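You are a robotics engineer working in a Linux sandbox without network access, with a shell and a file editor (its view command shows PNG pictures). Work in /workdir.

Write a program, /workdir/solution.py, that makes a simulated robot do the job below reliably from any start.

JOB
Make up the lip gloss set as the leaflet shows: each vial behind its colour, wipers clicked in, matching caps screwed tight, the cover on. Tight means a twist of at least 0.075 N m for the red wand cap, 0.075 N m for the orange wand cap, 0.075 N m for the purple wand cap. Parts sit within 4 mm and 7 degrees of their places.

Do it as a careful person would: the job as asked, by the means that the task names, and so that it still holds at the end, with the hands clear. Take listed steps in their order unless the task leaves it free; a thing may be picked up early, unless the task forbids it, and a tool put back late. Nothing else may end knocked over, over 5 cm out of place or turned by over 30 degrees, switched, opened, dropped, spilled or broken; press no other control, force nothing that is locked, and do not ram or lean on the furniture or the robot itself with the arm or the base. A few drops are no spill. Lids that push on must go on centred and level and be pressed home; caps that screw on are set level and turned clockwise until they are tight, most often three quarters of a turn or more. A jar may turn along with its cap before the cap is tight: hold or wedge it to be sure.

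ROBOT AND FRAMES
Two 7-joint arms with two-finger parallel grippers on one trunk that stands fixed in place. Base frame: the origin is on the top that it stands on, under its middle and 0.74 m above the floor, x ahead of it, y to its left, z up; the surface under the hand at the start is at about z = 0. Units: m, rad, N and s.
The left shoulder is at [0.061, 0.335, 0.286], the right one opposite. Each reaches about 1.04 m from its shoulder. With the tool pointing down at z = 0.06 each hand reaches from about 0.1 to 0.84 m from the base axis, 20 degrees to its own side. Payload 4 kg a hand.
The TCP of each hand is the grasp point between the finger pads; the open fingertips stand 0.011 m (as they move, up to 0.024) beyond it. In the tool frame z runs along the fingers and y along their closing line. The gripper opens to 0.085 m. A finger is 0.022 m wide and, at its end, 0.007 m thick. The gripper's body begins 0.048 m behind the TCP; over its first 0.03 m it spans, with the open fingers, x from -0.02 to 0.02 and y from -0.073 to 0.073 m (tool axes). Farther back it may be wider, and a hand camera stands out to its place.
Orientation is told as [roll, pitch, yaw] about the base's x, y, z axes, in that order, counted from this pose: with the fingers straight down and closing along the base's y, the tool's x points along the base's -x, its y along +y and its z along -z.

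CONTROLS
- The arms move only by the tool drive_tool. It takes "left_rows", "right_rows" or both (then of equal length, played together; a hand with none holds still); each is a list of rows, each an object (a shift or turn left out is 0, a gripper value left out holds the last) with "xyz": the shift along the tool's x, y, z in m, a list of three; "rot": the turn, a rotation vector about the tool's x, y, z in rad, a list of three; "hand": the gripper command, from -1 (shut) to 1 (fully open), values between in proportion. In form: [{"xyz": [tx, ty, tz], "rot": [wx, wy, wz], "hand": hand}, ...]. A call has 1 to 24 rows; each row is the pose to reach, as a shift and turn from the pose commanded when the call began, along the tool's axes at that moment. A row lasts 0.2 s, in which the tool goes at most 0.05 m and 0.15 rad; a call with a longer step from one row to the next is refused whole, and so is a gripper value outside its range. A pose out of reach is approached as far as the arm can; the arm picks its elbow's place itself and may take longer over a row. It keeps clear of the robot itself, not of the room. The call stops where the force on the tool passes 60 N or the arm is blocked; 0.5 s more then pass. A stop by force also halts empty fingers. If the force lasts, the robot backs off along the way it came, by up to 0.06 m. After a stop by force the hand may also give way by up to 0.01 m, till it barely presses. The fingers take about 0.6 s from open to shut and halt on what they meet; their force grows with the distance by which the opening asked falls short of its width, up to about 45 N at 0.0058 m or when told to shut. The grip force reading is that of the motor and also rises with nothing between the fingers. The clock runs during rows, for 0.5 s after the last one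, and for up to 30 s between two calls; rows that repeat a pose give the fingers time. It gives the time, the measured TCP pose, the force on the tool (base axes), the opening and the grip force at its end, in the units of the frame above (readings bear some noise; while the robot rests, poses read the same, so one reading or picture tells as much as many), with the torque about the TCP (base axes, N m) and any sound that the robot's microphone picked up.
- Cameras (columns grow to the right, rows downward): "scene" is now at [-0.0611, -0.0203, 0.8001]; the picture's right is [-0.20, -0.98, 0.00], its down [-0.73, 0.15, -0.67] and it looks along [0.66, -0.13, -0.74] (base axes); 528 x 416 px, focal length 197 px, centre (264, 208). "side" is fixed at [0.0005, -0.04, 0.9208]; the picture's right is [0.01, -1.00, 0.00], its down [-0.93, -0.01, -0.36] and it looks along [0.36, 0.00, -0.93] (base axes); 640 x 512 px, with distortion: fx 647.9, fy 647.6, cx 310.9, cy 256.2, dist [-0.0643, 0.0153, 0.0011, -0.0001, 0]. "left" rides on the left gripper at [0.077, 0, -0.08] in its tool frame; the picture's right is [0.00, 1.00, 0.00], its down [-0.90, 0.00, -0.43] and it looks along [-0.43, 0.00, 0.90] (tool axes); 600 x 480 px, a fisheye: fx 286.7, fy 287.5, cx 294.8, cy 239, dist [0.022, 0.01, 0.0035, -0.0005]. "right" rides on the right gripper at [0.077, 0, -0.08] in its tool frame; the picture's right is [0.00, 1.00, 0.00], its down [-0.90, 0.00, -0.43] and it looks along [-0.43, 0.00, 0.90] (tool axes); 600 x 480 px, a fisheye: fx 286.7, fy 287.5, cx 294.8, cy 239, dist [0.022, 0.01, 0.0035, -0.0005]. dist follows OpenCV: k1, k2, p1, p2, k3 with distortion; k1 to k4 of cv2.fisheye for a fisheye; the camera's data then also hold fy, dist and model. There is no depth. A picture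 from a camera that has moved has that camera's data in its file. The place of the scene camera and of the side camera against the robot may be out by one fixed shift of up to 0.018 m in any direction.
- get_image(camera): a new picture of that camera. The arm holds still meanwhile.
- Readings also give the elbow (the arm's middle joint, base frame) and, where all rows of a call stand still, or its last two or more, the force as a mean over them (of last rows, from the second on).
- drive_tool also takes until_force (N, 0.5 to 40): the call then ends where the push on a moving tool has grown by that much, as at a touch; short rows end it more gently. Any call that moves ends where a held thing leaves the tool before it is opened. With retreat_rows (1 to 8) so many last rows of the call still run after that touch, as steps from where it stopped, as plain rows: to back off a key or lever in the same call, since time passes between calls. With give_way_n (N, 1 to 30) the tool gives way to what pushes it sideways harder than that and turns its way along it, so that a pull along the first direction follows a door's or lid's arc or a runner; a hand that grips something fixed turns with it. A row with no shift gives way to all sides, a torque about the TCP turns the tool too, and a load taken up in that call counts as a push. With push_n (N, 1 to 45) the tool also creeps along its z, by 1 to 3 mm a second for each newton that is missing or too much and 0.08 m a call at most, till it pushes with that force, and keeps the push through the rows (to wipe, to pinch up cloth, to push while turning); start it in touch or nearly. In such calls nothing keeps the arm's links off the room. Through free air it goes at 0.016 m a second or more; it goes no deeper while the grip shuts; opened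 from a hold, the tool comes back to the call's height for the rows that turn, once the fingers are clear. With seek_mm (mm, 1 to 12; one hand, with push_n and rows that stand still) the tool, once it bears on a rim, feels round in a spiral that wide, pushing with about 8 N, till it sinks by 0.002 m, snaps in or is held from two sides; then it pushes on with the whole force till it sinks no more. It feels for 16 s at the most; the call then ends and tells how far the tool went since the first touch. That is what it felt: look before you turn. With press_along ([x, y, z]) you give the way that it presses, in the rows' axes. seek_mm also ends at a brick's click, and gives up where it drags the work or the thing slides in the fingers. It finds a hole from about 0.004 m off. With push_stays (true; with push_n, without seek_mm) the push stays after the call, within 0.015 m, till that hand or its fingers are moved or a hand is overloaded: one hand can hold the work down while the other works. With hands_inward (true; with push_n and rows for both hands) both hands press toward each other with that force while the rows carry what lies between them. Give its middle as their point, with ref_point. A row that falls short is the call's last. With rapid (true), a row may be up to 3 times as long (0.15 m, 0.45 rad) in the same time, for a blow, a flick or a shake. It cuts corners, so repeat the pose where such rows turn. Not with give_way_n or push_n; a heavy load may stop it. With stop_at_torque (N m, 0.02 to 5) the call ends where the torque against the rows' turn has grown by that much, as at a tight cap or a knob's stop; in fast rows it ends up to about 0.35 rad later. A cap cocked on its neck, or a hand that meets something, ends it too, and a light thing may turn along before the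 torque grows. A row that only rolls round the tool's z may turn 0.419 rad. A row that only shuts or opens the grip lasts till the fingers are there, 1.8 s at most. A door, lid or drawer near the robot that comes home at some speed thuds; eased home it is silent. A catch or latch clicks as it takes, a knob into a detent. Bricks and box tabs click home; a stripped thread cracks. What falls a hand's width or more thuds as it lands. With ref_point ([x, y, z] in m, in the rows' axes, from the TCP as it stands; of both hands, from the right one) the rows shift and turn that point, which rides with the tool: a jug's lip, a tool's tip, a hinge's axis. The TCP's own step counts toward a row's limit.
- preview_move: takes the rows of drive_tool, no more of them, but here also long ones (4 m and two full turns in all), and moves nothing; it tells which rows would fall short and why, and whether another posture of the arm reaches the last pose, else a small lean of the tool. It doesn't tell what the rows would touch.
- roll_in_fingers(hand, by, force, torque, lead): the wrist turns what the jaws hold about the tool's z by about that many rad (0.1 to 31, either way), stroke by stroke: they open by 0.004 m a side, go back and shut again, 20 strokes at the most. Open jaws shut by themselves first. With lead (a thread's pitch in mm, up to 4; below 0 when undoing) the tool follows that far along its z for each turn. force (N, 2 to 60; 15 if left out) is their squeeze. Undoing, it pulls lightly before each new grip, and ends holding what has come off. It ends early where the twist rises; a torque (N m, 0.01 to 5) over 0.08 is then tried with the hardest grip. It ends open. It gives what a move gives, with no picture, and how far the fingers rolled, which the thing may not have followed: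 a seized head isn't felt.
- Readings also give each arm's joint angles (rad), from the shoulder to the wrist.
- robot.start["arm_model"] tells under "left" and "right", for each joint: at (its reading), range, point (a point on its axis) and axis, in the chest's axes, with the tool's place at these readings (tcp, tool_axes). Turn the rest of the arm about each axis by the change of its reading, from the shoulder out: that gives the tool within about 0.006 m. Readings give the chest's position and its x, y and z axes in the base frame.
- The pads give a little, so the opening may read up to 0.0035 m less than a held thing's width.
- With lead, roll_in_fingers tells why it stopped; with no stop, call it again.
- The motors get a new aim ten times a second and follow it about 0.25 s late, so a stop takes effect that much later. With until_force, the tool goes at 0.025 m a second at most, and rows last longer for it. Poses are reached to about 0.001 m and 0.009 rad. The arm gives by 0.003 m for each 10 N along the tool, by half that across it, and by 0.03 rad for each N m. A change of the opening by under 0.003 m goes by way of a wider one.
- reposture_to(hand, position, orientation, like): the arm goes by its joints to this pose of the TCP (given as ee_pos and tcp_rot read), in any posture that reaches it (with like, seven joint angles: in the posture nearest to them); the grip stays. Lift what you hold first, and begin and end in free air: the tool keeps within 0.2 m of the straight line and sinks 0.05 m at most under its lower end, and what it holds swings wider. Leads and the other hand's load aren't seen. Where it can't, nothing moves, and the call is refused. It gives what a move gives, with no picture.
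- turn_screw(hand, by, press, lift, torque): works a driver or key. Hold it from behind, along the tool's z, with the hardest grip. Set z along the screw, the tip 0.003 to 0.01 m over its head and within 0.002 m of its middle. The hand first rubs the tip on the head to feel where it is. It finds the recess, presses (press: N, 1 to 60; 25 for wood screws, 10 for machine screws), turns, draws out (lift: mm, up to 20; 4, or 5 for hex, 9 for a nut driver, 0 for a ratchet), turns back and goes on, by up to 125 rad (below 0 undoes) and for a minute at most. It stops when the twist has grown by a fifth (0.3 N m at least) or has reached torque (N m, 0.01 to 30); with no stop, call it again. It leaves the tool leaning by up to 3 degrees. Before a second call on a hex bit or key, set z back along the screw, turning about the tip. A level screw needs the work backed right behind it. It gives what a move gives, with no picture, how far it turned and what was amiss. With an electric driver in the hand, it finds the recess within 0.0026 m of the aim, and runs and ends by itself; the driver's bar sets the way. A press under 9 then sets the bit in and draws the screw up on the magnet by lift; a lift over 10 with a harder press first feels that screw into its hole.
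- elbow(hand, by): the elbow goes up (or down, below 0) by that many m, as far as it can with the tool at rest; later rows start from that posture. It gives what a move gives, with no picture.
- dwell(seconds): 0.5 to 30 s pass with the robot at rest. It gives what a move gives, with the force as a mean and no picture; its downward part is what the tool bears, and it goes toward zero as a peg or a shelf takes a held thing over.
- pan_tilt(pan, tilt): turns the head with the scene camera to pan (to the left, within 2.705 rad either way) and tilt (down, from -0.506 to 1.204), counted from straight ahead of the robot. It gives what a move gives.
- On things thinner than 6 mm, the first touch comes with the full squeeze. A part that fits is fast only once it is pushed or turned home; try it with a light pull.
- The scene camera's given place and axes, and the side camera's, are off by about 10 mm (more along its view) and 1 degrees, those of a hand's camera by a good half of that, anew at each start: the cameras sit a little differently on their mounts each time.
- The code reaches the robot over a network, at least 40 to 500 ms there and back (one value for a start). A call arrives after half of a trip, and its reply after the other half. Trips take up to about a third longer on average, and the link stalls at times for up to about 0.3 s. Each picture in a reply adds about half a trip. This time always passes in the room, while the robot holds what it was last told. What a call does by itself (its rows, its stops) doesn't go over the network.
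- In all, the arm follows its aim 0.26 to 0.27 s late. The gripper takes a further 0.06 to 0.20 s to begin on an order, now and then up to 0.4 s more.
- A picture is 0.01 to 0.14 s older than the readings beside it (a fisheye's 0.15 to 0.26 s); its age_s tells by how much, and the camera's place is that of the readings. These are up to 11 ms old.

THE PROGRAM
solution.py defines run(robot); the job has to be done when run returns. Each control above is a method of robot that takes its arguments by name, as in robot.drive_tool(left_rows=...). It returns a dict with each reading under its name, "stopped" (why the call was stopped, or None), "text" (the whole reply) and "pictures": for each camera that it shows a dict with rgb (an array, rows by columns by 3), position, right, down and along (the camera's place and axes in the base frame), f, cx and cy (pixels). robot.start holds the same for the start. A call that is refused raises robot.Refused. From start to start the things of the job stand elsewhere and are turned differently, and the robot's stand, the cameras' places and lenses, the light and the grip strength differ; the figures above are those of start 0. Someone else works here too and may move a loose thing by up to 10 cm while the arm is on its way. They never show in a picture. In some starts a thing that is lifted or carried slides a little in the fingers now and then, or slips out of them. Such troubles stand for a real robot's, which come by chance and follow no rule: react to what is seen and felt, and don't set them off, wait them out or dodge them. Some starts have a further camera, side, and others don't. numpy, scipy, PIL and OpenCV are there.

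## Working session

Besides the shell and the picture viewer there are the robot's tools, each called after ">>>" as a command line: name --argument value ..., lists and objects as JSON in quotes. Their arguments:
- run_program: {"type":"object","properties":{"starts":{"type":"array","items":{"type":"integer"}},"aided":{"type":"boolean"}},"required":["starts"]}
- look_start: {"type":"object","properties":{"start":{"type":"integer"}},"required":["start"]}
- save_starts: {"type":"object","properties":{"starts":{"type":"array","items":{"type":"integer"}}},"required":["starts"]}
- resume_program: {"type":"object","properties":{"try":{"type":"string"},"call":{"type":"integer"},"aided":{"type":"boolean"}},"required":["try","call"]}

Start 0 reads:
clock: 0.0
left_ee_pos: [0.4495, 0.0971, 0.2482]
left_tcp_rot: [0.0, 0.0, 0.0]
left_force: [-0.2, -0.5, 0.3]
left_ft_torque: [0.01, 0.0, -0.01]
left_gripper_width: 0.0851
left_gripper_force: 0.1
left_joint angles: [0.209, 0.443, -0.487, 1.541, 0.216, 1.211, 2.409]
left_elbow: [0.2352, 0.301, 0.6666]
right_ee_pos: [0.4326, -0.3291, 0.2509]
right_tcp_rot: [0.0, 0.0, 0.0]
right_force: [-0.4, 0.5, -0.5]
right_ft_torque: [0.01, 0.0, -0.03]
right_gripper_width: 0.0852
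right_gripper_force: 0.1
right_joint angles: [-0.911, 0.782, -1.634, 1.78, 0.785, 1.466, 2.29]
right_elbow: [0.2271, -0.5672, 0.5884]
chest position: [0.0001, -0.0001, 0.2858]
chest axes: [[1.0, 0.0004, 0.0], [-0.0004, 1.0, 0.0], [0.0, 0.0, 1.0]]
head pan, tilt: [-0.202, 0.838]
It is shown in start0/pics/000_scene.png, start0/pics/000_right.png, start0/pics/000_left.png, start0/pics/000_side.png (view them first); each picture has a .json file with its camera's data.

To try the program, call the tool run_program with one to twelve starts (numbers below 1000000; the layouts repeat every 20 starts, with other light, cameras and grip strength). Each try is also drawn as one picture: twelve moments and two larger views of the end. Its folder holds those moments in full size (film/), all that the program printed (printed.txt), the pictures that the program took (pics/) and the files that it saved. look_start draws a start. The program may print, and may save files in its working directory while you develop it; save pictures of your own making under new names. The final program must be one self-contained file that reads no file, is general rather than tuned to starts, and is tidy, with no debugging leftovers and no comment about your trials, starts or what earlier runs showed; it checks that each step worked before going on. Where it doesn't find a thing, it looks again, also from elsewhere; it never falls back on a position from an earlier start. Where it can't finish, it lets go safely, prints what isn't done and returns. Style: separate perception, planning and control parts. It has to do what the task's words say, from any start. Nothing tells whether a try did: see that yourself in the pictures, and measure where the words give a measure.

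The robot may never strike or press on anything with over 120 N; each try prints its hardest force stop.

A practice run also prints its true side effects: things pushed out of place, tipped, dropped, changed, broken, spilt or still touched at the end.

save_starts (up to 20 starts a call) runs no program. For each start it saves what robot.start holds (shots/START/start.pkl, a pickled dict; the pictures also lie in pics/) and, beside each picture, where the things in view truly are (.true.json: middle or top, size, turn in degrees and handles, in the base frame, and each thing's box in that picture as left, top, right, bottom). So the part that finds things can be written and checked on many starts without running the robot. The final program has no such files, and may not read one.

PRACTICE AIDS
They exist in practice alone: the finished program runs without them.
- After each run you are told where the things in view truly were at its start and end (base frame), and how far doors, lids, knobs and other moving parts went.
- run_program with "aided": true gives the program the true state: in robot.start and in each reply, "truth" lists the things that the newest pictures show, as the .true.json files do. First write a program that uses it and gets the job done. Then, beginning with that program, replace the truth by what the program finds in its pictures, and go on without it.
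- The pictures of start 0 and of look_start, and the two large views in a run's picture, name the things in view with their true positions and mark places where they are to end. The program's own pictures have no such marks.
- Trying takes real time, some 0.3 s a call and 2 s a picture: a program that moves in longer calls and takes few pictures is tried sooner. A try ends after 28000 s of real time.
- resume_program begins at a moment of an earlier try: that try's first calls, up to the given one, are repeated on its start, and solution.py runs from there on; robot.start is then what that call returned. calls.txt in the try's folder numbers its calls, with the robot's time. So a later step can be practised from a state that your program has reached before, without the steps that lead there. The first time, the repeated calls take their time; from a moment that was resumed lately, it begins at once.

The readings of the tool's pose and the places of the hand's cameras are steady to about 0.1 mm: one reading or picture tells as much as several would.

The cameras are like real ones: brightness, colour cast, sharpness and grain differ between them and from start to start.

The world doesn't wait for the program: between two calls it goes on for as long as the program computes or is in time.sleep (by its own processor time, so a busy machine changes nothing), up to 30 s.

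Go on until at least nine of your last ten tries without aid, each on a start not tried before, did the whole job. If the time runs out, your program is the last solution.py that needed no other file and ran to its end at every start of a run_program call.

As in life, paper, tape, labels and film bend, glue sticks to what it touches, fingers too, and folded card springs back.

```bash
cd /workdir; ls -laR . | head -60; nproc; free -g; python3 -c "import cv2, numpy, scipy; print(cv2.__version__, numpy.__version__, scipy.__version__)"
```

```text
.:
total 16
drwxr-xr-x  4 agent agent 4096 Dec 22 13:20 .
drwxr-xr-x 22 root  root  4096 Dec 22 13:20 ..
drwxr-xr-x  2 agent agent 4096 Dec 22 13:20 pics
drwxr-xr-x  3 agent agent 4096 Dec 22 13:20 start0

./pics:
total 8
drwxr-xr-x 2 agent agent 4096 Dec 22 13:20 .
drwxr-xr-x 4 agent agent 4096 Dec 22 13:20 ..

./start0:
total 12
drwxr-xr-x 3 agent agent 4096 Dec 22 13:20 .
drwxr-xr-x 4 agent agent 4096 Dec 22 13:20 ..
drwxr-xr-x 2 agent agent 4096 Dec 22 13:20 pics

./start0/pics:
total 1448
drwxr-xr-x 2 agent agent   4096 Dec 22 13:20 .
drwxr-xr-x 3 agent agent   4096 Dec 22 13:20 ..
-rw-r--r-- 1 agent agent    269 Jan  1  1970 000_left.json
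-rw-r--r-- 1 agent agent 380642 Jan  1  1970 000_left.png
-rw-r--r-- 1 agent agent    270 Jan  1  1970 000_right.json
-rw-r--r-- 1 agent agent 359426 Jan  1  1970 000_right.png
-rw-r--r-- 1 agent agent    199 Jan  1  1970 000_scene.json
-rw-r--r-- 1 agent agent 310585 Jan  1  1970 000_scene.png
-rw-r--r-- 1 agent agent    275 Jan  1  1970 000_side.json
-rw-r--r-- 1 agent agent 403268 Jan  1  1970 000_side.png
2
               total        used        free      shared  buff/cache   available
Mem:               3           0           3           0           0           3
Swap:              0           0           0
4.12.0 2.3.5 1.16.1
```

View /workdir/start0/pics/000_scene.png

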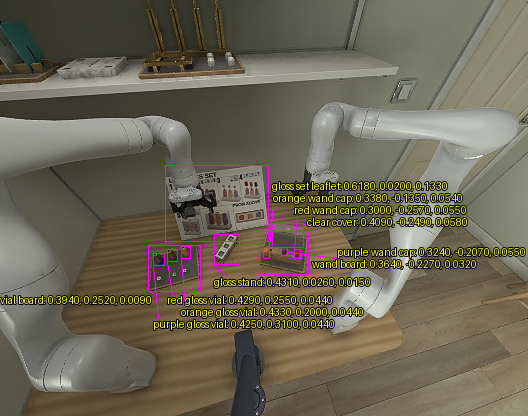

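View /workdir/start0/pics/000_side.png

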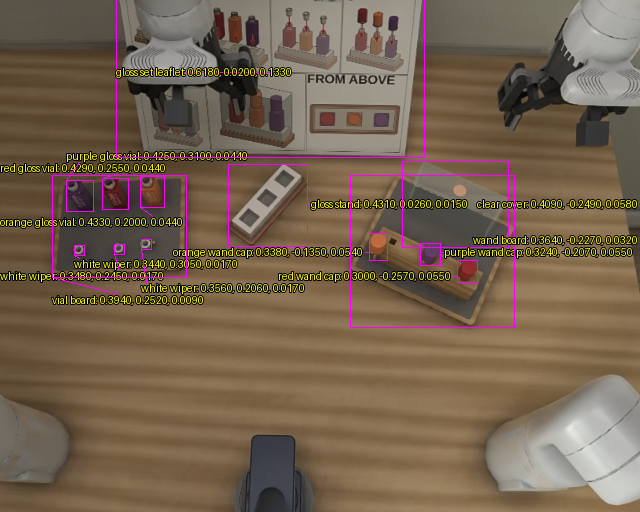

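View /workdir/start0/pics/000_left.png

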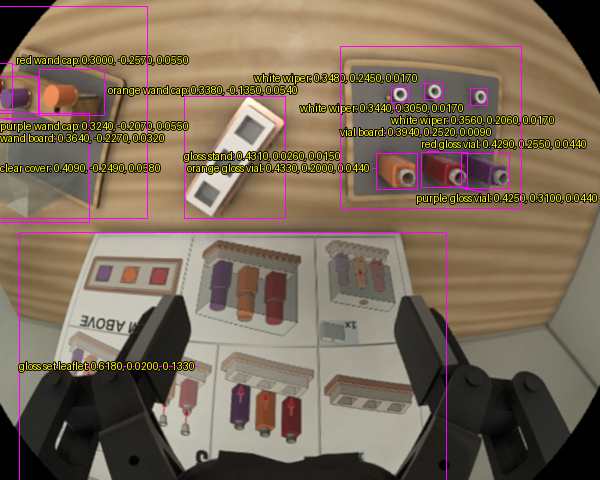

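View /workdir/start0/pics/000_right.png

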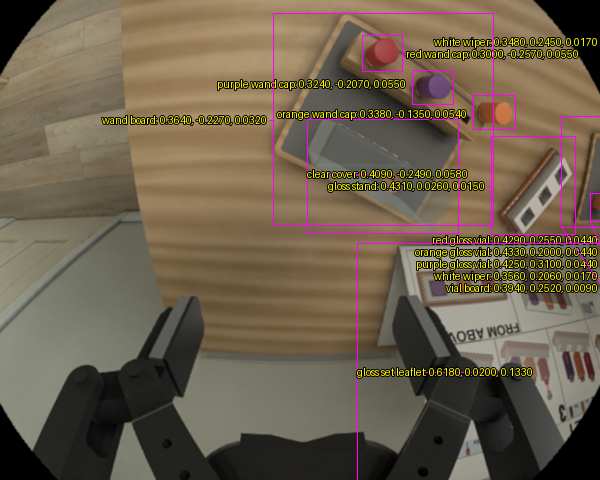

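>>> save_starts --starts '[0,1,2,3,4,5,6,7,8,9,10,11,12,13,14,15,16,17,18,19]'

```text
shots/0: start.pkl, pics/000_scene.true.json, pics/000_right.true.json, pics/000_left.true.json, pics/000_side.true.json
shots/1: start.pkl, pics/000_scene.true.json, pics/000_right.true.json, pics/000_left.true.json, pics/000_side.true.json
shots/2: start.pkl, pics/000_scene.true.json, pics/000_right.true.json, pics/000_left.true.json, pics/000_side.true.json
shots/3: start.pkl, pics/000_scene.true.json, pics/000_right.true.json, pics/000_left.true.json, pics/000_side.true.json
shots/4: start.pkl, pics/000_scene.true.json, pics/000_right.true.json, pics/000_left.true.json, pics/000_side.true.json
shots/5: start.pkl, pics/000_scene.true.json, pics/000_right.true.json, pics/000_left.true.json, pics/000_side.true.json
shots/6: start.pkl, pics/000_scene.true.json, pics/000_right.true.json, pics/000_left.true.json, pics/000_side.true.json
shots/7: start.pkl, pics/000_scene.true.json, pics/000_right.true.json, pics/000_left.true.json, pics/000_side.true.json
shots/8: start.pkl, pics/000_scene.true.json, pics/000_right.true.json, pics/000_left.true.json, pics/000_side.true.json
shots/9: start.pkl, pics/000_scene.true.json, pics/000_right.true.json, pics/000_left.true.json, pics/000_side.true.json
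shots/10: start.pkl, pics/000_scene.true.json, pics/000_right.true.json, pics/000_left.true.json, pics/000_side.true.json
shots/11: start.pkl, pics/000_scene.true.json, pics/000_right.true.json, pics/000_left.true.json, pics/000_side.true.json
shots/12: start.pkl, pics/000_scene.true.json, pics/000_right.true.json, pics/000_left.true.json, pics/000_side.true.json
shots/13: start.pkl, pics/000_scene.true.json, pics/000_right.true.json, pics/000_left.true.json, pics/000_side.true.json
shots/14: start.pkl, pics/000_scene.true.json, pics/000_right.true.json, pics/000_left.true.json, pics/000_side.true.json
shots/15: start.pkl, pics/000_scene.true.json, pics/000_right.true.json, pics/000_left.true.json, pics/000_side.true.json
shots/16: start.pkl, pics/000_scene.true.json, pics/000_right.true.json, pics/000_left.true.json, pics/000_side.true.json
shots/17: start.pkl, pics/000_scene.true.json, pics/000_right.true.json, pics/000_left.true.json, pics/000_side.true.json
shots/18: start.pkl, pics/000_scene.true.json, pics/000_right.true.json, pics/000_left.true.json, pics/000_side.true.json
shots/19: start.pkl, pics/000_scene.true.json, pics/000_right.true.json, pics/000_left.true.json, pics/000_side.true.json
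```

```bash
cd /workdir; cat start0/pics/*.json; ls -R shots | head -40; cat shots/0/pics/*side.true.json
```

```text
{"position": [0.3729, 0.0966, 0.328], "right": [-0.0007, 1.0, -0.0013], "down": [0.9029, 0.0012, 0.4297], "along": [0.4297, -0.0008, -0.9029], "f": 286.7, "cx": 294.8, "cy": 239.0, "fy": 287.5, "dist": [0.022, 0.01, 0.0035, -0.0005], "model": "fisheye", "age_s": 0.179}{"position": [0.3553, -0.3293, 0.3305], "right": [0.0001, 1.0, -0.0007], "down": [0.9026, 0.0003, 0.4305], "along": [0.4305, -0.0007, -0.9026], "f": 286.7, "cx": 294.8, "cy": 239.0, "fy": 287.5, "dist": [0.022, 0.01, 0.0035, -0.0005], "model": "fisheye", "age_s": 0.252}{"position": [-0.0611, -0.0203, 0.8001], "right": [-0.2008, -0.9796, 0.0], "down": [-0.728, 0.1492, -0.6692], "along": [0.6555, -0.1344, -0.7431], "f": 197.1, "cx": 264.0, "cy": 208.0, "age_s": 0.02}{"position": [0.0005, -0.04, 0.9208], "right": [0.0117, -0.9999, 0.0], "down": [-0.9339, -0.0109, -0.3573], "along": [0.3572, 0.0042, -0.934], "f": 647.9, "cx": 310.9, "cy": 256.2, "fy": 647.6, "dist": [-0.0643, 0.0153, 0.0011, -0.0001, 0], "model": "radial", "age_s": 0.079}shots:
0
1
10
11
12
13
14
15
16
17
18
19
2
3
4
5
6
7
8
9

shots/0:
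pics
start.pkl

shots/0/pics:
000_left.json
000_left.png
000_left.true.json
000_right.json
000_right.png
000_right.true.json
000_scene.json
000_scene.png
000_scene.true.json
000_side.json
000_side.png
000_side.true.json

{"time_s": 0.0, "things": [{"name": "gloss stand", "centre": [0.431, 0.026, 0.015], "size": [0.138, 0.05, 0.03], "yaw": 143.0, "tilt": 0, "foot_top_z": [0.0, 0.03], "box": [228, 164, 307, 246]}, {"name": "red gloss vial", "centre": [0.429, 0.255, 0.044], "size": [0.022, 0.022, 0.07], "yaw": -86.0, "tilt": 0, "foot_top_z": [0.009, 0.079], "box": [102, 178, 128, 209]}, {"name": "orange gloss vial", "centre": [0.433, 0.2, 0.044], "size": [0.022, 0.022, 0.07], "yaw": -86.0, "tilt": 0, "foot_top_z": [0.009, 0.079], "box": [140, 176, 164, 207]}, {"name": "purple gloss vial", "centre": [0.425, 0.31, 0.044], "size": [0.022, 0.022, 0.07], "yaw": -86.0, "tilt": 0, "foot_top_z": [0.009, 0.079], "box": [66, 180, 93, 211]}, {"name": "clear cover", "centre": [0.409, -0.249, 0.058], "size": [0.13, 0.042, 0.098], "yaw": -116.0, "tilt": 0, "foot_top_z": [0.009, 0.107], "box": [402, 161, 508, 247]}, {"name": "white wiper", "centre": [0.344, 0.305, 0.017], "size": [0.014, 0.014, 0.015], "yaw": 153.0, "tilt": 0, "foot_top_z": [0.009, 0.024], "box": [74, 245, 84, 255]}, {"name": "red wand cap", "centre": [0.3, -0.257, 0.055], "size": [0.022, 0.022, 0.081], "yaw": -116.0, "tilt": 0, "foot_top_z": [0.014, 0.095], "box": [457, 260, 477, 282]}, {"name": "white wiper", "centre": [0.348, 0.245, 0.017], "size": [0.014, 0.014, 0.015], "yaw": -131.0, "tilt": 0, "foot_top_z": [0.009, 0.024], "box": [114, 244, 124, 254]}, {"name": "orange wand cap", "centre": [0.338, -0.135, 0.054], "size": [0.022, 0.022, 0.081], "yaw": -26.0, "tilt": 2, "foot_top_z": [0.013, 0.095], "box": [369, 233,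 387, 260]}, {"name": "white wiper", "centre": [0.356, 0.206, 0.017], "size": [0.014, 0.014, 0.015], "yaw": -143.0, "tilt": 0, "foot_top_z": [0.009, 0.024], "box": [141, 239, 151, 249]}, {"name": "purple wand cap", "centre": [0.324, -0.207, 0.055], "size": [0.022, 0.022, 0.081], "yaw": -116.0, "tilt": 0, "foot_top_z": [0.014, 0.095], "box": [420, 243, 440, 265]}, {"name": "gloss set leaflet", "centre": [0.618, 0.02, 0.133], "size": [0.42, 0.193, 0.265], "yaw": -90.0, "tilt": 0, "foot_top_z": [0.0, 0.265], "box": [116, -12, 424, 157]}, {"name": "wand board", "centre": [0.364, -0.227, 0.032], "size": [0.2, 0.18, 0.064], "yaw": -116.0, "tilt": 0, "foot_top_z": [0.0, 0.064], "box": [350, 175, 514, 327]}, {"name": "vial board", "centre": [0.394, 0.252, 0.009], "size": [0.2, 0.16, 0.018], "yaw": -86.0, "tilt": 0, "foot_top_z": [0.0, 0.018], "box": [52, 175, 186, 277]}]}
```

```bash
cd /workdir; mkdir -p dev view; cat > dev/m.py <<'E'
import json,glob,pickle,numpy as np,cv2
def truth(s):
    T={}
    out=[]
    for f in sorted(glob.glob(f'/workdir/shots/{s}/pics/*.true.json')):
        for t in json.load(open(f))['things']:
            k=(t['name'],tuple(t.get('centre',t.get('top',[]))))
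            if k not in T: T[k]=t
    return list(T.values())
def start(s): return pickle.load(open(f'/workdir/shots/{s}/start.pkl','rb'))
def sheet(ims,cols,out,scale=1):
    h=max(i.shape[0] for i in ims); w=max(i.shape[1] for i in ims)
    rows=(len(ims)+cols-1)//cols
    S=np.zeros((rows*h,cols*w,3),np.uint8)
    for k,i in enumerate(ims):
        S[k//cols*h:k//cols*h+i.shape[0],k%cols*w:k%cols*w+i.shape[1]]=i
    if scale!=1: S=cv2.resize(S,None,fx=scale,fy=scale,interpolation=cv2.INTER_CUBIC if scale>1 else cv2.INTER_AREA)
    cv2.imwrite(out,S[...,::-1])
E
cd dev; python3 -c "
from m import *
s=start(0)
for k,v in s.items():
    if k=='pictures':
        for c in v: print(c,{a:(b if a!='rgb' else b.shape) for a,b in v[c].items()})
    else: print(k,repr(v))
for s in range(20):
    print('---',s, start(s)['left_ee_pos'],start(s)['right_ee_pos'],start(s)['chest position'], list(start(s)['pictures']))
    for t in sorted(truth(s),key=lambda t:t['name']): print('  ',t['name'],t.get('centre'),t['size'],t['yaw'],t['tilt'],t['foot_top_z'],{k:v for k,v in t.items() if k not in ('name','centre','size','yaw','tilt','foot_top_z','box')} or '')
" | cut -c1-3000 | head -150
```

```text
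stopped None
text 'clock: 0.0\nleft_ee_pos: [0.4495, 0.0971, 0.2482]\nleft_tcp_rot: [0.0, 0.0, 0.0]\nleft_force: [-0.2, -0.5, 0.3]\nleft_ft_torque: [0.01, 0.0, -0.01]\nleft_gripper_width: 0.0851\nleft_gripper_force: 0.1\nleft_joint angles: [0.209, 0.443, -0.487, 1.541, 0.216, 1.211, 2.409]\nleft_elbow: [0.2352, 0.301, 0.6666]\nright_ee_pos: [0.4326, -0.3291, 0.2509]\nright_tcp_rot: [0.0, 0.0, 0.0]\nright_force: [-0.4, 0.5, -0.5]\nright_ft_torque: [0.01, 0.0, -0.03]\nright_gripper_width: 0.0852\nright_gripper_force: 0.1\nright_joint angles: [-0.911, 0.782, -1.634, 1.78, 0.785, 1.466, 2.29]\nright_elbow: [0.2271, -0.5672, 0.5884]\nchest position: [0.0001, -0.0001, 0.2858]\nchest axes: [[1.0, 0.0004, 0.0], [-0.0004, 1.0, 0.0], [0.0, 0.0, 1.0]]\nhead pan, tilt: [-0.202, 0.838]'
clock 0.0
left_ee_pos [0.4495, 0.0971, 0.2482]
left_tcp_rot [0.0, 0.0, 0.0]
left_force [-0.2, -0.5, 0.3]
left_ft_torque [0.01, 0.0, -0.01]
left_gripper_width 0.0851
left_gripper_force 0.1
left_joint angles [0.209, 0.443, -0.487, 1.541, 0.216, 1.211, 2.409]
left_elbow [0.2352, 0.301, 0.6666]
right_ee_pos [0.4326, -0.3291, 0.2509]
right_tcp_rot [0.0, 0.0, 0.0]
right_force [-0.4, 0.5, -0.5]
right_ft_torque [0.01, 0.0, -0.03]
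right_gripper_width 0.0852
right_gripper_force 0.1
right_joint angles [-0.911, 0.782, -1.634, 1.78, 0.785, 1.466, 2.29]
right_elbow [0.2271, -0.5672, 0.5884]
chest position [0.0001, -0.0001, 0.2858]
chest axes [[1.0, 0.0004, 0.0], [-0.0004, 1.0, 0.0], [0.0, 0.0, 1.0]]
head pan, tilt [-0.202, 0.838]
scene {'position': array([-0.0611, -0.0203,  0.8001]), 'right': array([-0.2008, -0.9796,  0.    ]), 'down': array([-0.728 ,  0.1492, -0.6692]), 'along': array([ 0.6555, -0.1344, -0.7431]), 'f': 197.1, 'cx': 264.0, 'cy': 208.0, 'age_s': 0.02, 'rgb': (416, 528, 3)}
right {'position': array([ 0.3553, -0.3293,  0.3305]), 'right': array([ 1.e-04,  1.e+00, -7.e-04]), 'down': array([9.026e-01, 3.000e-04, 4.305e-01]), 'along': array([ 4.305e-01, -7.000e-04, -9.026e-01]), 'f': 286.7, 'cx': 294.8, 'cy': 239.0, 'fy': 287.5, 'dist': array([ 0.022 ,  0.01  ,  0.0035, -0.0005]), 'model': 'fisheye', 'age_s': 0.252, 'rgb': (480, 600, 3)}
left {'position': array([0.3729, 0.0966, 0.328 ]), 'right': array([-7.0e-04,  1.0e+00, -1.3e-03]), 'down': array([0.9029, 0.0012, 0.4297]), 'along': array([ 4.297e-01, -8.000e-04, -9.029e-01]), 'f': 286.7, 'cx': 294.8, 'cy': 239.0, 'fy': 287.5, 'dist': array([ 0.022 ,  0.01  ,  0.0035, -0.0005]), 'model': 'fisheye', 'age_s': 0.179, 'rgb': (480, 600, 3)}
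side {'position': array([ 5.000e-04, -4.000e-02,  9.208e-01]), 'right': array([ 0.0117, -0.9999,  0.    ]), 'down': array([-0.9339, -0.0109, -0.3573]), 'along': array([ 0.3572,  0.0042, -0.934 ]), 'f': 647.9, 'cx': 310.9, 'cy': 256.2, 'fy': 647.6, 'dist': array([-0.0643,  0.0153,  0.0011, -0.0001,  0.    ]), 'model': 'radial', 'age_s': 0.079, 'rgb': (512, 640, 3)}
arm_model {'left': {'at': [0.21014, 0.44262, -0.4866, 1.54147, 0.21555, 1.21126, 2.40821], 'range': [[-3.05433, 3.05433], [-2.19911, 2.19911], [-3.05433, 3.05433], [0.03491, 2.53073], [-3.05433, 3.05433], [-2.04204, 2.04204], [-3.05433, 3.05433]], 'point': [[0.06, 0.33, -0.1283], [0.0611, 0.3353, 0.0], [0.1506, 0.3227, 0.1901], [0.2349, 0.299, 0.3815], [0.376, 0.1635, 0.3095], [0.4496, 0.097, 0.2722], [0.4495, 0.0969, 0.1047]], 'axis': [[0.0, 0.0, -1.0], [0.2086, 0.978, 0.0], [0.4188, -0.0893, 0.9037], [0.5976, 0.7764, -0.2003], [0.6956, -0.6263, -0.352], [0.6691, 0.7432, -0.0001], [-0.0001, 0.0, -1.0]], 'slides': [False, False, False, False, False, False, False], 'tcp': [0.4495, 0.0969, -0.0373], 'tool_axes': [[-1.0, -0.0005, 0.0001], [-0.0005, 1.0, 0.0], [-0.0001, 0.0, -1.0]]}, 'right': {'at': [-0.91089, 0.78261, -1.6331, 1.77954, 0.78627, 1.4659, 2.28987], 'range': [[-3.05433, 3.05433], [-2.19911, 2.19911], [-3.05433, 3.05433], [0.03491, 2.53073], [-3.05433, 3.05433], [-2.04204, 2.04204], [-3.05433, 3.05433]], 'point': [[0.06, -0.33, -0.1283], [0.0558, -0.3333, 0.0], [0.1417, -0.4544, 0.1492], [0.2295, -0.5683, 0.3029], [0.363, -0.409, 0.2857], [0.4323, -0.3296, 0.2747], [0.4323, -0.3295, 0.1072]], 'axis': [[0.0, 0.0, 1.0], [0.79, 0.6131, 0.0], [-0.4323, 0.5571, -0.7091], [-0.4831, 0.5209, 0.7038], [-0.6553, -0.7482, 0.104], [-0.7523, 0.6589, -0.0002], [-0.0006, -0.0004, 1.0]], 'slides': [False, False, False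, False, False, False, False], 'tcp': [0.4324, -0.3294, -0.0348], 'tool_axes': [[-1.0, 0.0002, -0.0006], [0.0002, 1.0, 0.0004], [0.0006, 0.0004, -1.0]]}}
--- 0 [0.4495, 0.0971, 0.2482] [0.4326, -0.3291, 0.2509] [0.0001, -0.0001, 0.2858] ['scene', 'right', 'left', 'side']
   clear cover [0.409, -0.249, 0.058] [0.13, 0.042, 0.098] -116.0 0 [0.009, 0.107] 
   gloss set leaflet [0.618, 0.02, 0.133] [0.42, 0.193, 0.265] -90.0 0 [0.0, 0.265] 
   gloss stand [0.431, 0.026, 0.015] [0.138, 0.05, 0.03] 143.0 0 [0.0, 0.03] 
   orange gloss vial [0.433, 0.2, 0.044] [0.022, 0.022, 0.07] -86.0 0 [0.009, 0.079] 
   orange wand cap [0.338, -0.135, 0.054] [0.022, 0.022, 0.081] -26.0 2 [0.013, 0.095] 
   purple gloss vial [0.425, 0.31, 0.044] [0.022, 0.022, 0.07] -86.0 0 [0.009, 0.079] 
   purple wand cap [0.324, -0.207, 0.055] [0.022, 0.022, 0.081] -116.0 0 [0.014, 0.095] 
   red gloss vial [0.429, 0.255, 0.044] [0.022, 0.022, 0.07] -86.0 0 [0.009, 0.079] 
   red wand cap [0.3, -0.257, 0.055] [0.022, 0.022, 0.081] -116.0 0 [0.014, 0.095] 
   vial board [0.394, 0.252, 0.009] [0.2, 0.16, 0.018] -86.0 0 [0.0, 0.018] 
   wand board [0.364, -0.227, 0.032] [0.2, 0.18, 0.064] -116.0 0 [0.0, 0.064] 
   white wiper [0.344, 0.305, 0.017] [0.014, 0.014, 0.015] 153.0 0 [0.009, 0.024] 
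   white wiper [0.348, 0.245, 0.017] [0.014, 0.014, 0.015] -131.0 0 [0.009, 0.024] 
   white wiper [0.356, 0.206, 0.017] [0.014, 0.014, 0.015] -143.0 0 [0.009, 0.024] 
--- 1 [0.522, 0.2852, 0.2246] [0.3539, -0.127, 0.3547] [0.0003, 0.0001, 0.2858] ['scene', 'right', 'left', 'side']
   clear cover [0.363, -0.109, 0.058] [0.13, 0.042, 0.098] -86.0 0 [0.009, 0.107] 
   gloss set leaflet [0.539, 0.09, 0.133] [0.42, 0.193, 0.265] -90.0 0 [0.0, 0.265] 
   gloss stand [0.34, 0.09, 0.015] [0.138, 0.05, 0.03] 168.0 0 [0.0, 0.03] 
   orange gloss vial [0.356, 0.319, 0.044] [0.022, 0.022, 0.07] -74.0 0 [0.009, 0.079] 
   orange wand cap [0.264, -0.061, 0.055] [0.022, 0.022, 0.081] -86.0 0 [0.014, 0.095] 
   purple gloss vial [0.359, 0.421, 0.044] [0.022, 0.022, 0.07] -101.0 0 [0.009, 0.079] 
   purple wand cap [0.268, -0.116, 0.055] [0.022, 0.022, 0.081] -86.0 0 [0.014, 0.095] 
   red gloss vial [0.349, 0.367, 0.044] [0.022, 0.022, 0.07] -101.0 0 [0.009, 0.079] 
   red wand cap [0.272, -0.171, 0.055] [0.022, 0.022, 0.081] -86.0 0 [0.014, 0.095] 
   vial board [0.315, 0.373, 0.009] [0.2, 0.16, 0.018] -101.0 0 [0.0, 0.018] 
   wand board [0.313, -0.113, 0.032] [0.2, 0.18, 0.064] -86.0 0 [0.0, 0.064] 
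   white wiper [0.288, 0.435, 0.017] [0.014, 0.014, 0.015] -101.0 0 [0.009, 0.024] 
   white wiper [0.292, 0.39, 0.017] [0.014, 0.014, 0.015] 151.0 0 [0.009, 0.024] 
   white wiper [0.265, 0.337, 0.017] [0.014, 0.014, 0.015] -111.0 0 [0.009, 0.024] 
--- 2 [0.3665, 0.0855, 0.3547] [0.3809, -0.2579, 0.3546] [-0.0001, -0.0001, 0.2857] ['scene', 'right', 'left', 'side']
   clear cover [0.372, -0.257, 0.058] [0.13, 0.042, 0.098] -82.0 0 [0.009, 0.107] 
   gloss set leaflet [0.611, 0.037, 0.133] [0.42, 0.193, 0.265] -93.0 0 [0.0, 0.265] 
   gloss stand [0.209, 0.256, 0.015] [0.138, 0.05, 0.03] -68.0 0 [0.0, 0.03] 
   orange gloss vial [0.421, 0.177, 0.044] [0.022, 0.022, 0.07] -88.0 0 [0.009, 0.079] 
   orange wand cap [0.287, -0.199, 0.054] [0.022, 0.022, 0.081] 179.0 2 [0.014, 0.095] 
   post board [0.615, -0.042, 0.671] [0.25, 0.2, 0.022] -90.0 0 [0.66, 0.682] 
   purple gloss vial [0.418, 0.287, 0.044] [0.022, 0.022, 0.07] -88.0 0 [0.009, 0.079] 
   purple wand cap [0.301, -0.281, 0.054] [0.022, 0.022, 0.081] 22.0 5 [0.012, 0.096] 
   red gloss vial [0.42, 0.232, 0.044] [0.022, 0.022, 0.07] -88.0 0 [0.009, 0.079] 
   red wand cap [0.285, -0.324, 0.055] [0.022, 0.022, 0.081] -82.0 0 [0.014, 0.095] 
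   vial board [0.385, 0.231, 0.009] [0.2, 0.16, 0.018] -88.0 0 [0.0, 0.018] 
   wand board [0.323, -0.264, 0.032] [0.2, 0.18, 0.064] -82.0 0 [0.0, 0.064] 
   white wiper [0.345, 0.285, 0.017] [0.014, 0.014, 0.015] -88.0 0 [0.009, 0.024] 
   white wiper [0.347, 0.23, 0.017] [0.014, 0.014, 0.015] -88.0 0 [0.009, 0.024] 
   white wiper [0.348, 0.175, 0.017] [0.014, 0.014, 0.015] -88.0 0 [0.009, 0.024] 
--- 3 [0.3875, 0.3815, 0.3121] [0.4589, -0.028, 0.2453] [0.0, -0.0001, 0.2858] ['scene', 'right', 'left', 'side']
   clear cover [0.363, -0.069, 0.058] [0.13, 0.042, 0.098] 55.0 0 [0.009, 0.107] 
   gloss set leaflet [0.556, 0.168, 0.133] [0.42, 0.193, 0.265] -93.0 0 [0.0, 0.265] 
   gloss stand [0.166, 0.36, 0.015] [0.138, 0.05, 0.03] -73.0 0 [0.0, 0.03] 
   orange gloss vial [0.375, 0.37, 0.044] [0.022, 0.022, 0.07] -83.0 0 [0.009, 0.079] 
   orange wand cap [0.26, -0.035, 0.054] [0.022, 0.022, 0.081] 24.0 4 [0.013, 0.095] 
   purple gloss vial [0.362, 0.479, 0.044] [0.022, 0.022, 0.07] -83.0 0 [0.009, 0.079] 
   purple wand cap [0.26, -0.1, 0.055] [0.022, 0.022, 0.081] -72.0 0 [0.014, 0.095] 
   red gloss vial [0.368, 0.425, 0.044] [0.022, 0.022, 0.07] -83.0 0 [0.009, 0.079] 
   red wand cap [0.277, -0.152, 0.055] [0.022, 0.022, 0.081] -72.0 0 [0.014, 0.095] 
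   vial board [0.334, 0.42, 0.009] [0.2, 0.16, 0.018] -83.0 0 [0.0, 0.018] 
   wand board [0.302, -0.086, 0.032] [0.2, 0.18, 0.064] -72.0 0 [0.0, 0.064] 
   white wiper [0.289, 0.47, 0.017] [0.014, 0.014, 0.015] -83.0 0 [0.009, 0.024] 
   white wiper [0.318, 0.398, 0.017] [0.014, 0.014, 0.015] -169.0 0 [0.009, 0.024] 
   white wiper [0.317, 0.353, 0.017] [0.014, 0.014, 0.015] -141.0 0 [0.009, 0.024] 
--- 4 [0.4579, 0.0426, 0.2527] [0.3801, -0.2592, 0.3546] [-0.0001, -0.0001, 0.2858] ['scene', 'right', 'left', 'side']
   clear cover [0.362, -0.219, 0.058] [0.13, 0.042, 0.098] -114.0 0 [0.009, 0.107] 
   gloss set leaflet [0.564, 0.044, 0.133] [0.42, 0.193, 0.265] -90.0 0 [0.0, 0.265] 
   gloss stand [0.112, 0.013, 0.015] [0.138, 0.05, 0.03] 78.0 0 [0.0, 0.03] 
   orange gloss vial [0.372, 0.232, 0.044] [0.022, 0.022, 0.07] -78.0 0 [0.009, 0.079] 
   orange wand cap [0.297, -0.13, 0.055] [0.022, 0.022, 0.081] -114.0 0 [0.014, 0.095] 
   purple gloss vial [0.339, 0.344, 0.044] [0.022, 0.022, 0.07] -160.0 0 [0.009, 0.079] 
   purple wand cap [0.275, -0.181, 0.055] [0.022, 0.022, 0.081] -114.0 0 [0.014, 0.095] 
   red gloss vial [0.353, 0.271, 0.044] [0.022, 0.022, 0.07] 100.0 0 [0.009, 0.079] 
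   red wand cap [0.253, -0.231, 0.055] [0.022, 0.022, 0.081] -114.0 0 [0.014, 0.095] 
   vial board [0.326, 0.278, 0.009] [0.2, 0.16, 0.018] -78.0 0 [0.0, 0.018] 
   wand board [0.316, -0.199, 0.032] [0.2, 0.18, 0.064] -114.0 0 [0.0, 0.064] 
   white wiper [0.277, 0.324, 0.017] [0.014, 0.014, 0.015] -78.0 0 [0.009, 0.024] 
   white wiper [0.289, 0.27, 0.017] [0.014, 0.014, 0.015] -78.0 0 [0.009, 0.024] 
   white wiper [0.301, 0.216, 0.017] [0.014, 0.014, 0.015] -78.0 0 [0.009, 0.024] 
--- 5 [0.4208, 0.1853, 0.2954] [0.4204, -0.1861, 0.3184] [0.0001, -0.0001, 0.2859] ['scene', 'right', 'left', 'side']
   clear cover [0.449, -0.144, 0.058] [0.13, 0.042, 0.098] -100.0 0 [0.009, 0.107] 
   gloss set leaflet [0.618, 0.12, 0.133] [0.42, 0.193, 0.265] -90.0 0 [0.0, 0.265] 
   gloss stand [0.296, 0.172, 0.015] [0.138, 0.05, 0.03] 150.0 0 [0.0, 0.03] 
   orange gloss vial [0.394, 0.323, 0.044] [0.022, 0.022, 0.07] -75.0 0 [0.009, 0.079] 
   orange wand cap [0.364, -0.074, 0.055] [0.022, 0.022, 0.081] -100.0 0 [0.014, 0.095] 
   purple gloss vial [0.367, 0.43, 0.044] [0.022, 0.022, 0.07] -75.0 0 [0.009, 0.079] 
   purple wand cap [0.355, -0.128, 0.055] [0.022, 0.022, 0.081] -100.0 0 [0.014, 0.095] 
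   red gloss vial [0.381, 0.376, 0.044] [0.022, 0.022, 0.07] -75.0 0 [0.009, 0.079] 
   red wand cap [0.346, -0.182, 0.055] [0.022, 0.022, 0.081] -100.0 0 [0.014, 0.095] 
   vial board [0.347, 0.368, 0.009] [0.2, 0.16, 0.018] -75.0 0 [0.0, 0.018] 
   wand board [0.399, -0.135, 0.032] [0.2, 0.18, 0.064] -100.0 0 [0.0, 0.064] 
   white wiper [0.283, 0.401, 0.017] [0.014, 0.014, 0.015] 32.0 0 [0.009, 0.024] 
   white wiper [0.31, 0.358, 0.017] [0.014, 0.014, 0.015] -75.0 0 [0.009, 0.024] 
   white wiper [0.324, 0.305, 0.017] [0.014, 0.014, 0.015] -75.0 0 [0.009, 0.024] 
--- 6 [0.3736, -0.0459, 0.2686] [0.4092, -0.5497, 0.2769] [0.0002, 0.0001, 0.2857] ['scene', 'right', 'left', 'side']
   clear cover [0.357, -0.316, 0.058] [0.13, 0.042, 0.098] -161.0 0 [0.009, 0.107] 
   gloss set leaflet [0.501, -0.023, 0.133] [0.42, 0.193, 0.265] -91.0 0 [0.0, 0.265] 
   gloss stand [0.188, -0.051, 0.015] [0.138, 0.05, 0.03] 35.0 0 [0.0, 0.03] 
   orange gloss vial [0.282, 0.155, 0.044] [0.022, 0.022, 0.07] -107.0 0 [0.009, 0.079] 
   orange wand cap [0.252, -0.243, 0.055] [0.022, 0.022, 0.081] -90.0 0 [0.014, 0.095] 
   purple gloss vial [0.315, 0.261, 0.044] [0.022, 0.022, 0.07] -107.0 0 [0.009, 0.079] 
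   purple wand cap [0.252, -0.298, 0.055] [0.022, 0.022, 0.081] -90.0 0 [0.014, 0.095] 
   red gloss vial [0.299, 0.208, 0.044] [0.022, 0.022, 0.07] -107.0 0 [0.009, 0.079] 
   red wand cap [0.252, -0.353, 0.055] [0.022, 0.022, 0.081] -90.0 0 [0.014, 0.095] 
   vial board [0.265, 0.218, 0.009] [0.2, 0.16, 0.018] -107.0 0 [0.0, 0.018] 
   wand board [0.297, -0.298, 0.032] [0.2, 0.18, 0.064] -90.0 0 [0.0, 0.064] 
   white wiper [0.257, 0.285, 0.017] [0.014, 0.014, 0.015] 58.0 0 [0.009, 0.024] 
   white wiper [0.229, 0.229, 0.017] [0.014, 0.014, 0.015] -107.0 0 [0.009, 0.024] 
   white wiper [0.203, 0.161, 0.017] [0.014, 0.014, 0.015] 68.0 0 [0.009, 0.024] 
--- 7 [0.347, 0.145, 0.3546] [0.3312, -0.1784, 0.3334] [0.0, 0.0001, 0.2858] ['scene', 'right', 'left', 'side']
   clear cover [0.383, -0.182, 0.058] [0.13, 0.042, 0.098] -107.0 0 [0.009, 0.107] 
   gloss set leaflet [0.568, 0.12, 0.133] [0.42, 0.193, 0.265] -90.0 0 [0.0, 0.265] 
   gloss stand [0.257, 0.11, 0.015] [0.138, 0.05, 0.03] 0.0 0 [0.0, 0.03] 
   orange gloss vial [0.339, 0.31, 0.044] [0.022, 0.022, 0.07] 89.0 0 [0.009, 0.079] 
   orange wand cap [0.309, -0.101, 0.055] [0.022, 0.022, 0.081] -107.0 0 [0.014, 0.095] 
   purple gloss vial [0.37, 0.401, 0.044] [0.022, 0.022, 0.07] 177.0 0 [0.009, 0.079] 
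   purple wand cap [0.314, -0.144, 0.054] [0.022, 0.022, 0.081] -58.0 2 [0.013, 0.095] 
   red gloss vial [0.368, 0.344, 0.044] [0.022, 0.022, 0.07] -105.0 0 [0.009, 0.079] 
   red wand cap [0.276, -0.205, 0.055] [0.022, 0.022, 0.081] -107.0 0 [0.014, 0.095] 
   vial board [0.334, 0.353, 0.009] [0.2, 0.16, 0.018] -105.0 0 [0.0, 0.018] 
   wand board [0.335, -0.167, 0.032] [0.2, 0.18, 0.064] -107.0 0 [0.0, 0.064] 
   white wiper [0.317, 0.408, 0.017] [0.014, 0.014, 0.015] 101.0 0 [0.009, 0.024] 
   white wiper [0.297, 0.363, 0.017] [0.014, 0.014, 0.015] -105.0 0 [0.009, 0.024] 
   white wiper [0.284, 0.326, 0.017] [0.014, 0.014, 0.015] 119.0 0 [0.009, 0.024] 
--- 8 [0.3764, -0.0026, 0.3459] [0.3618, -0.2835, 0.3545] [0.0001, 0.0, 0.2857] ['scene', 'right', 'left', 'side']
   clear cover [0.352, -0.199, 0.058] [0.13, 0.042, 0.098] 93.0 0 [0.009, 0.107] Exception ignored on flushing sys.stdout:
BrokenPipeError: [Errno 32] Broken pipe
```

```bash
cd /workdir/dev; python3 -c "
from m import *
sheet([start(s)['pictures']['side']['rgb'][:400] for s in range(0,9)],3,'../view/a.png')
sheet([start(s)['pictures']['side']['rgb'][:400] for s in range(9,20)],3,'../view/b.png')
sheet([start(0)['pictures']['left']['rgb'][::-1,::-1]],1,'../view/c.png',2.5)
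"
```

```text
(no output)
```

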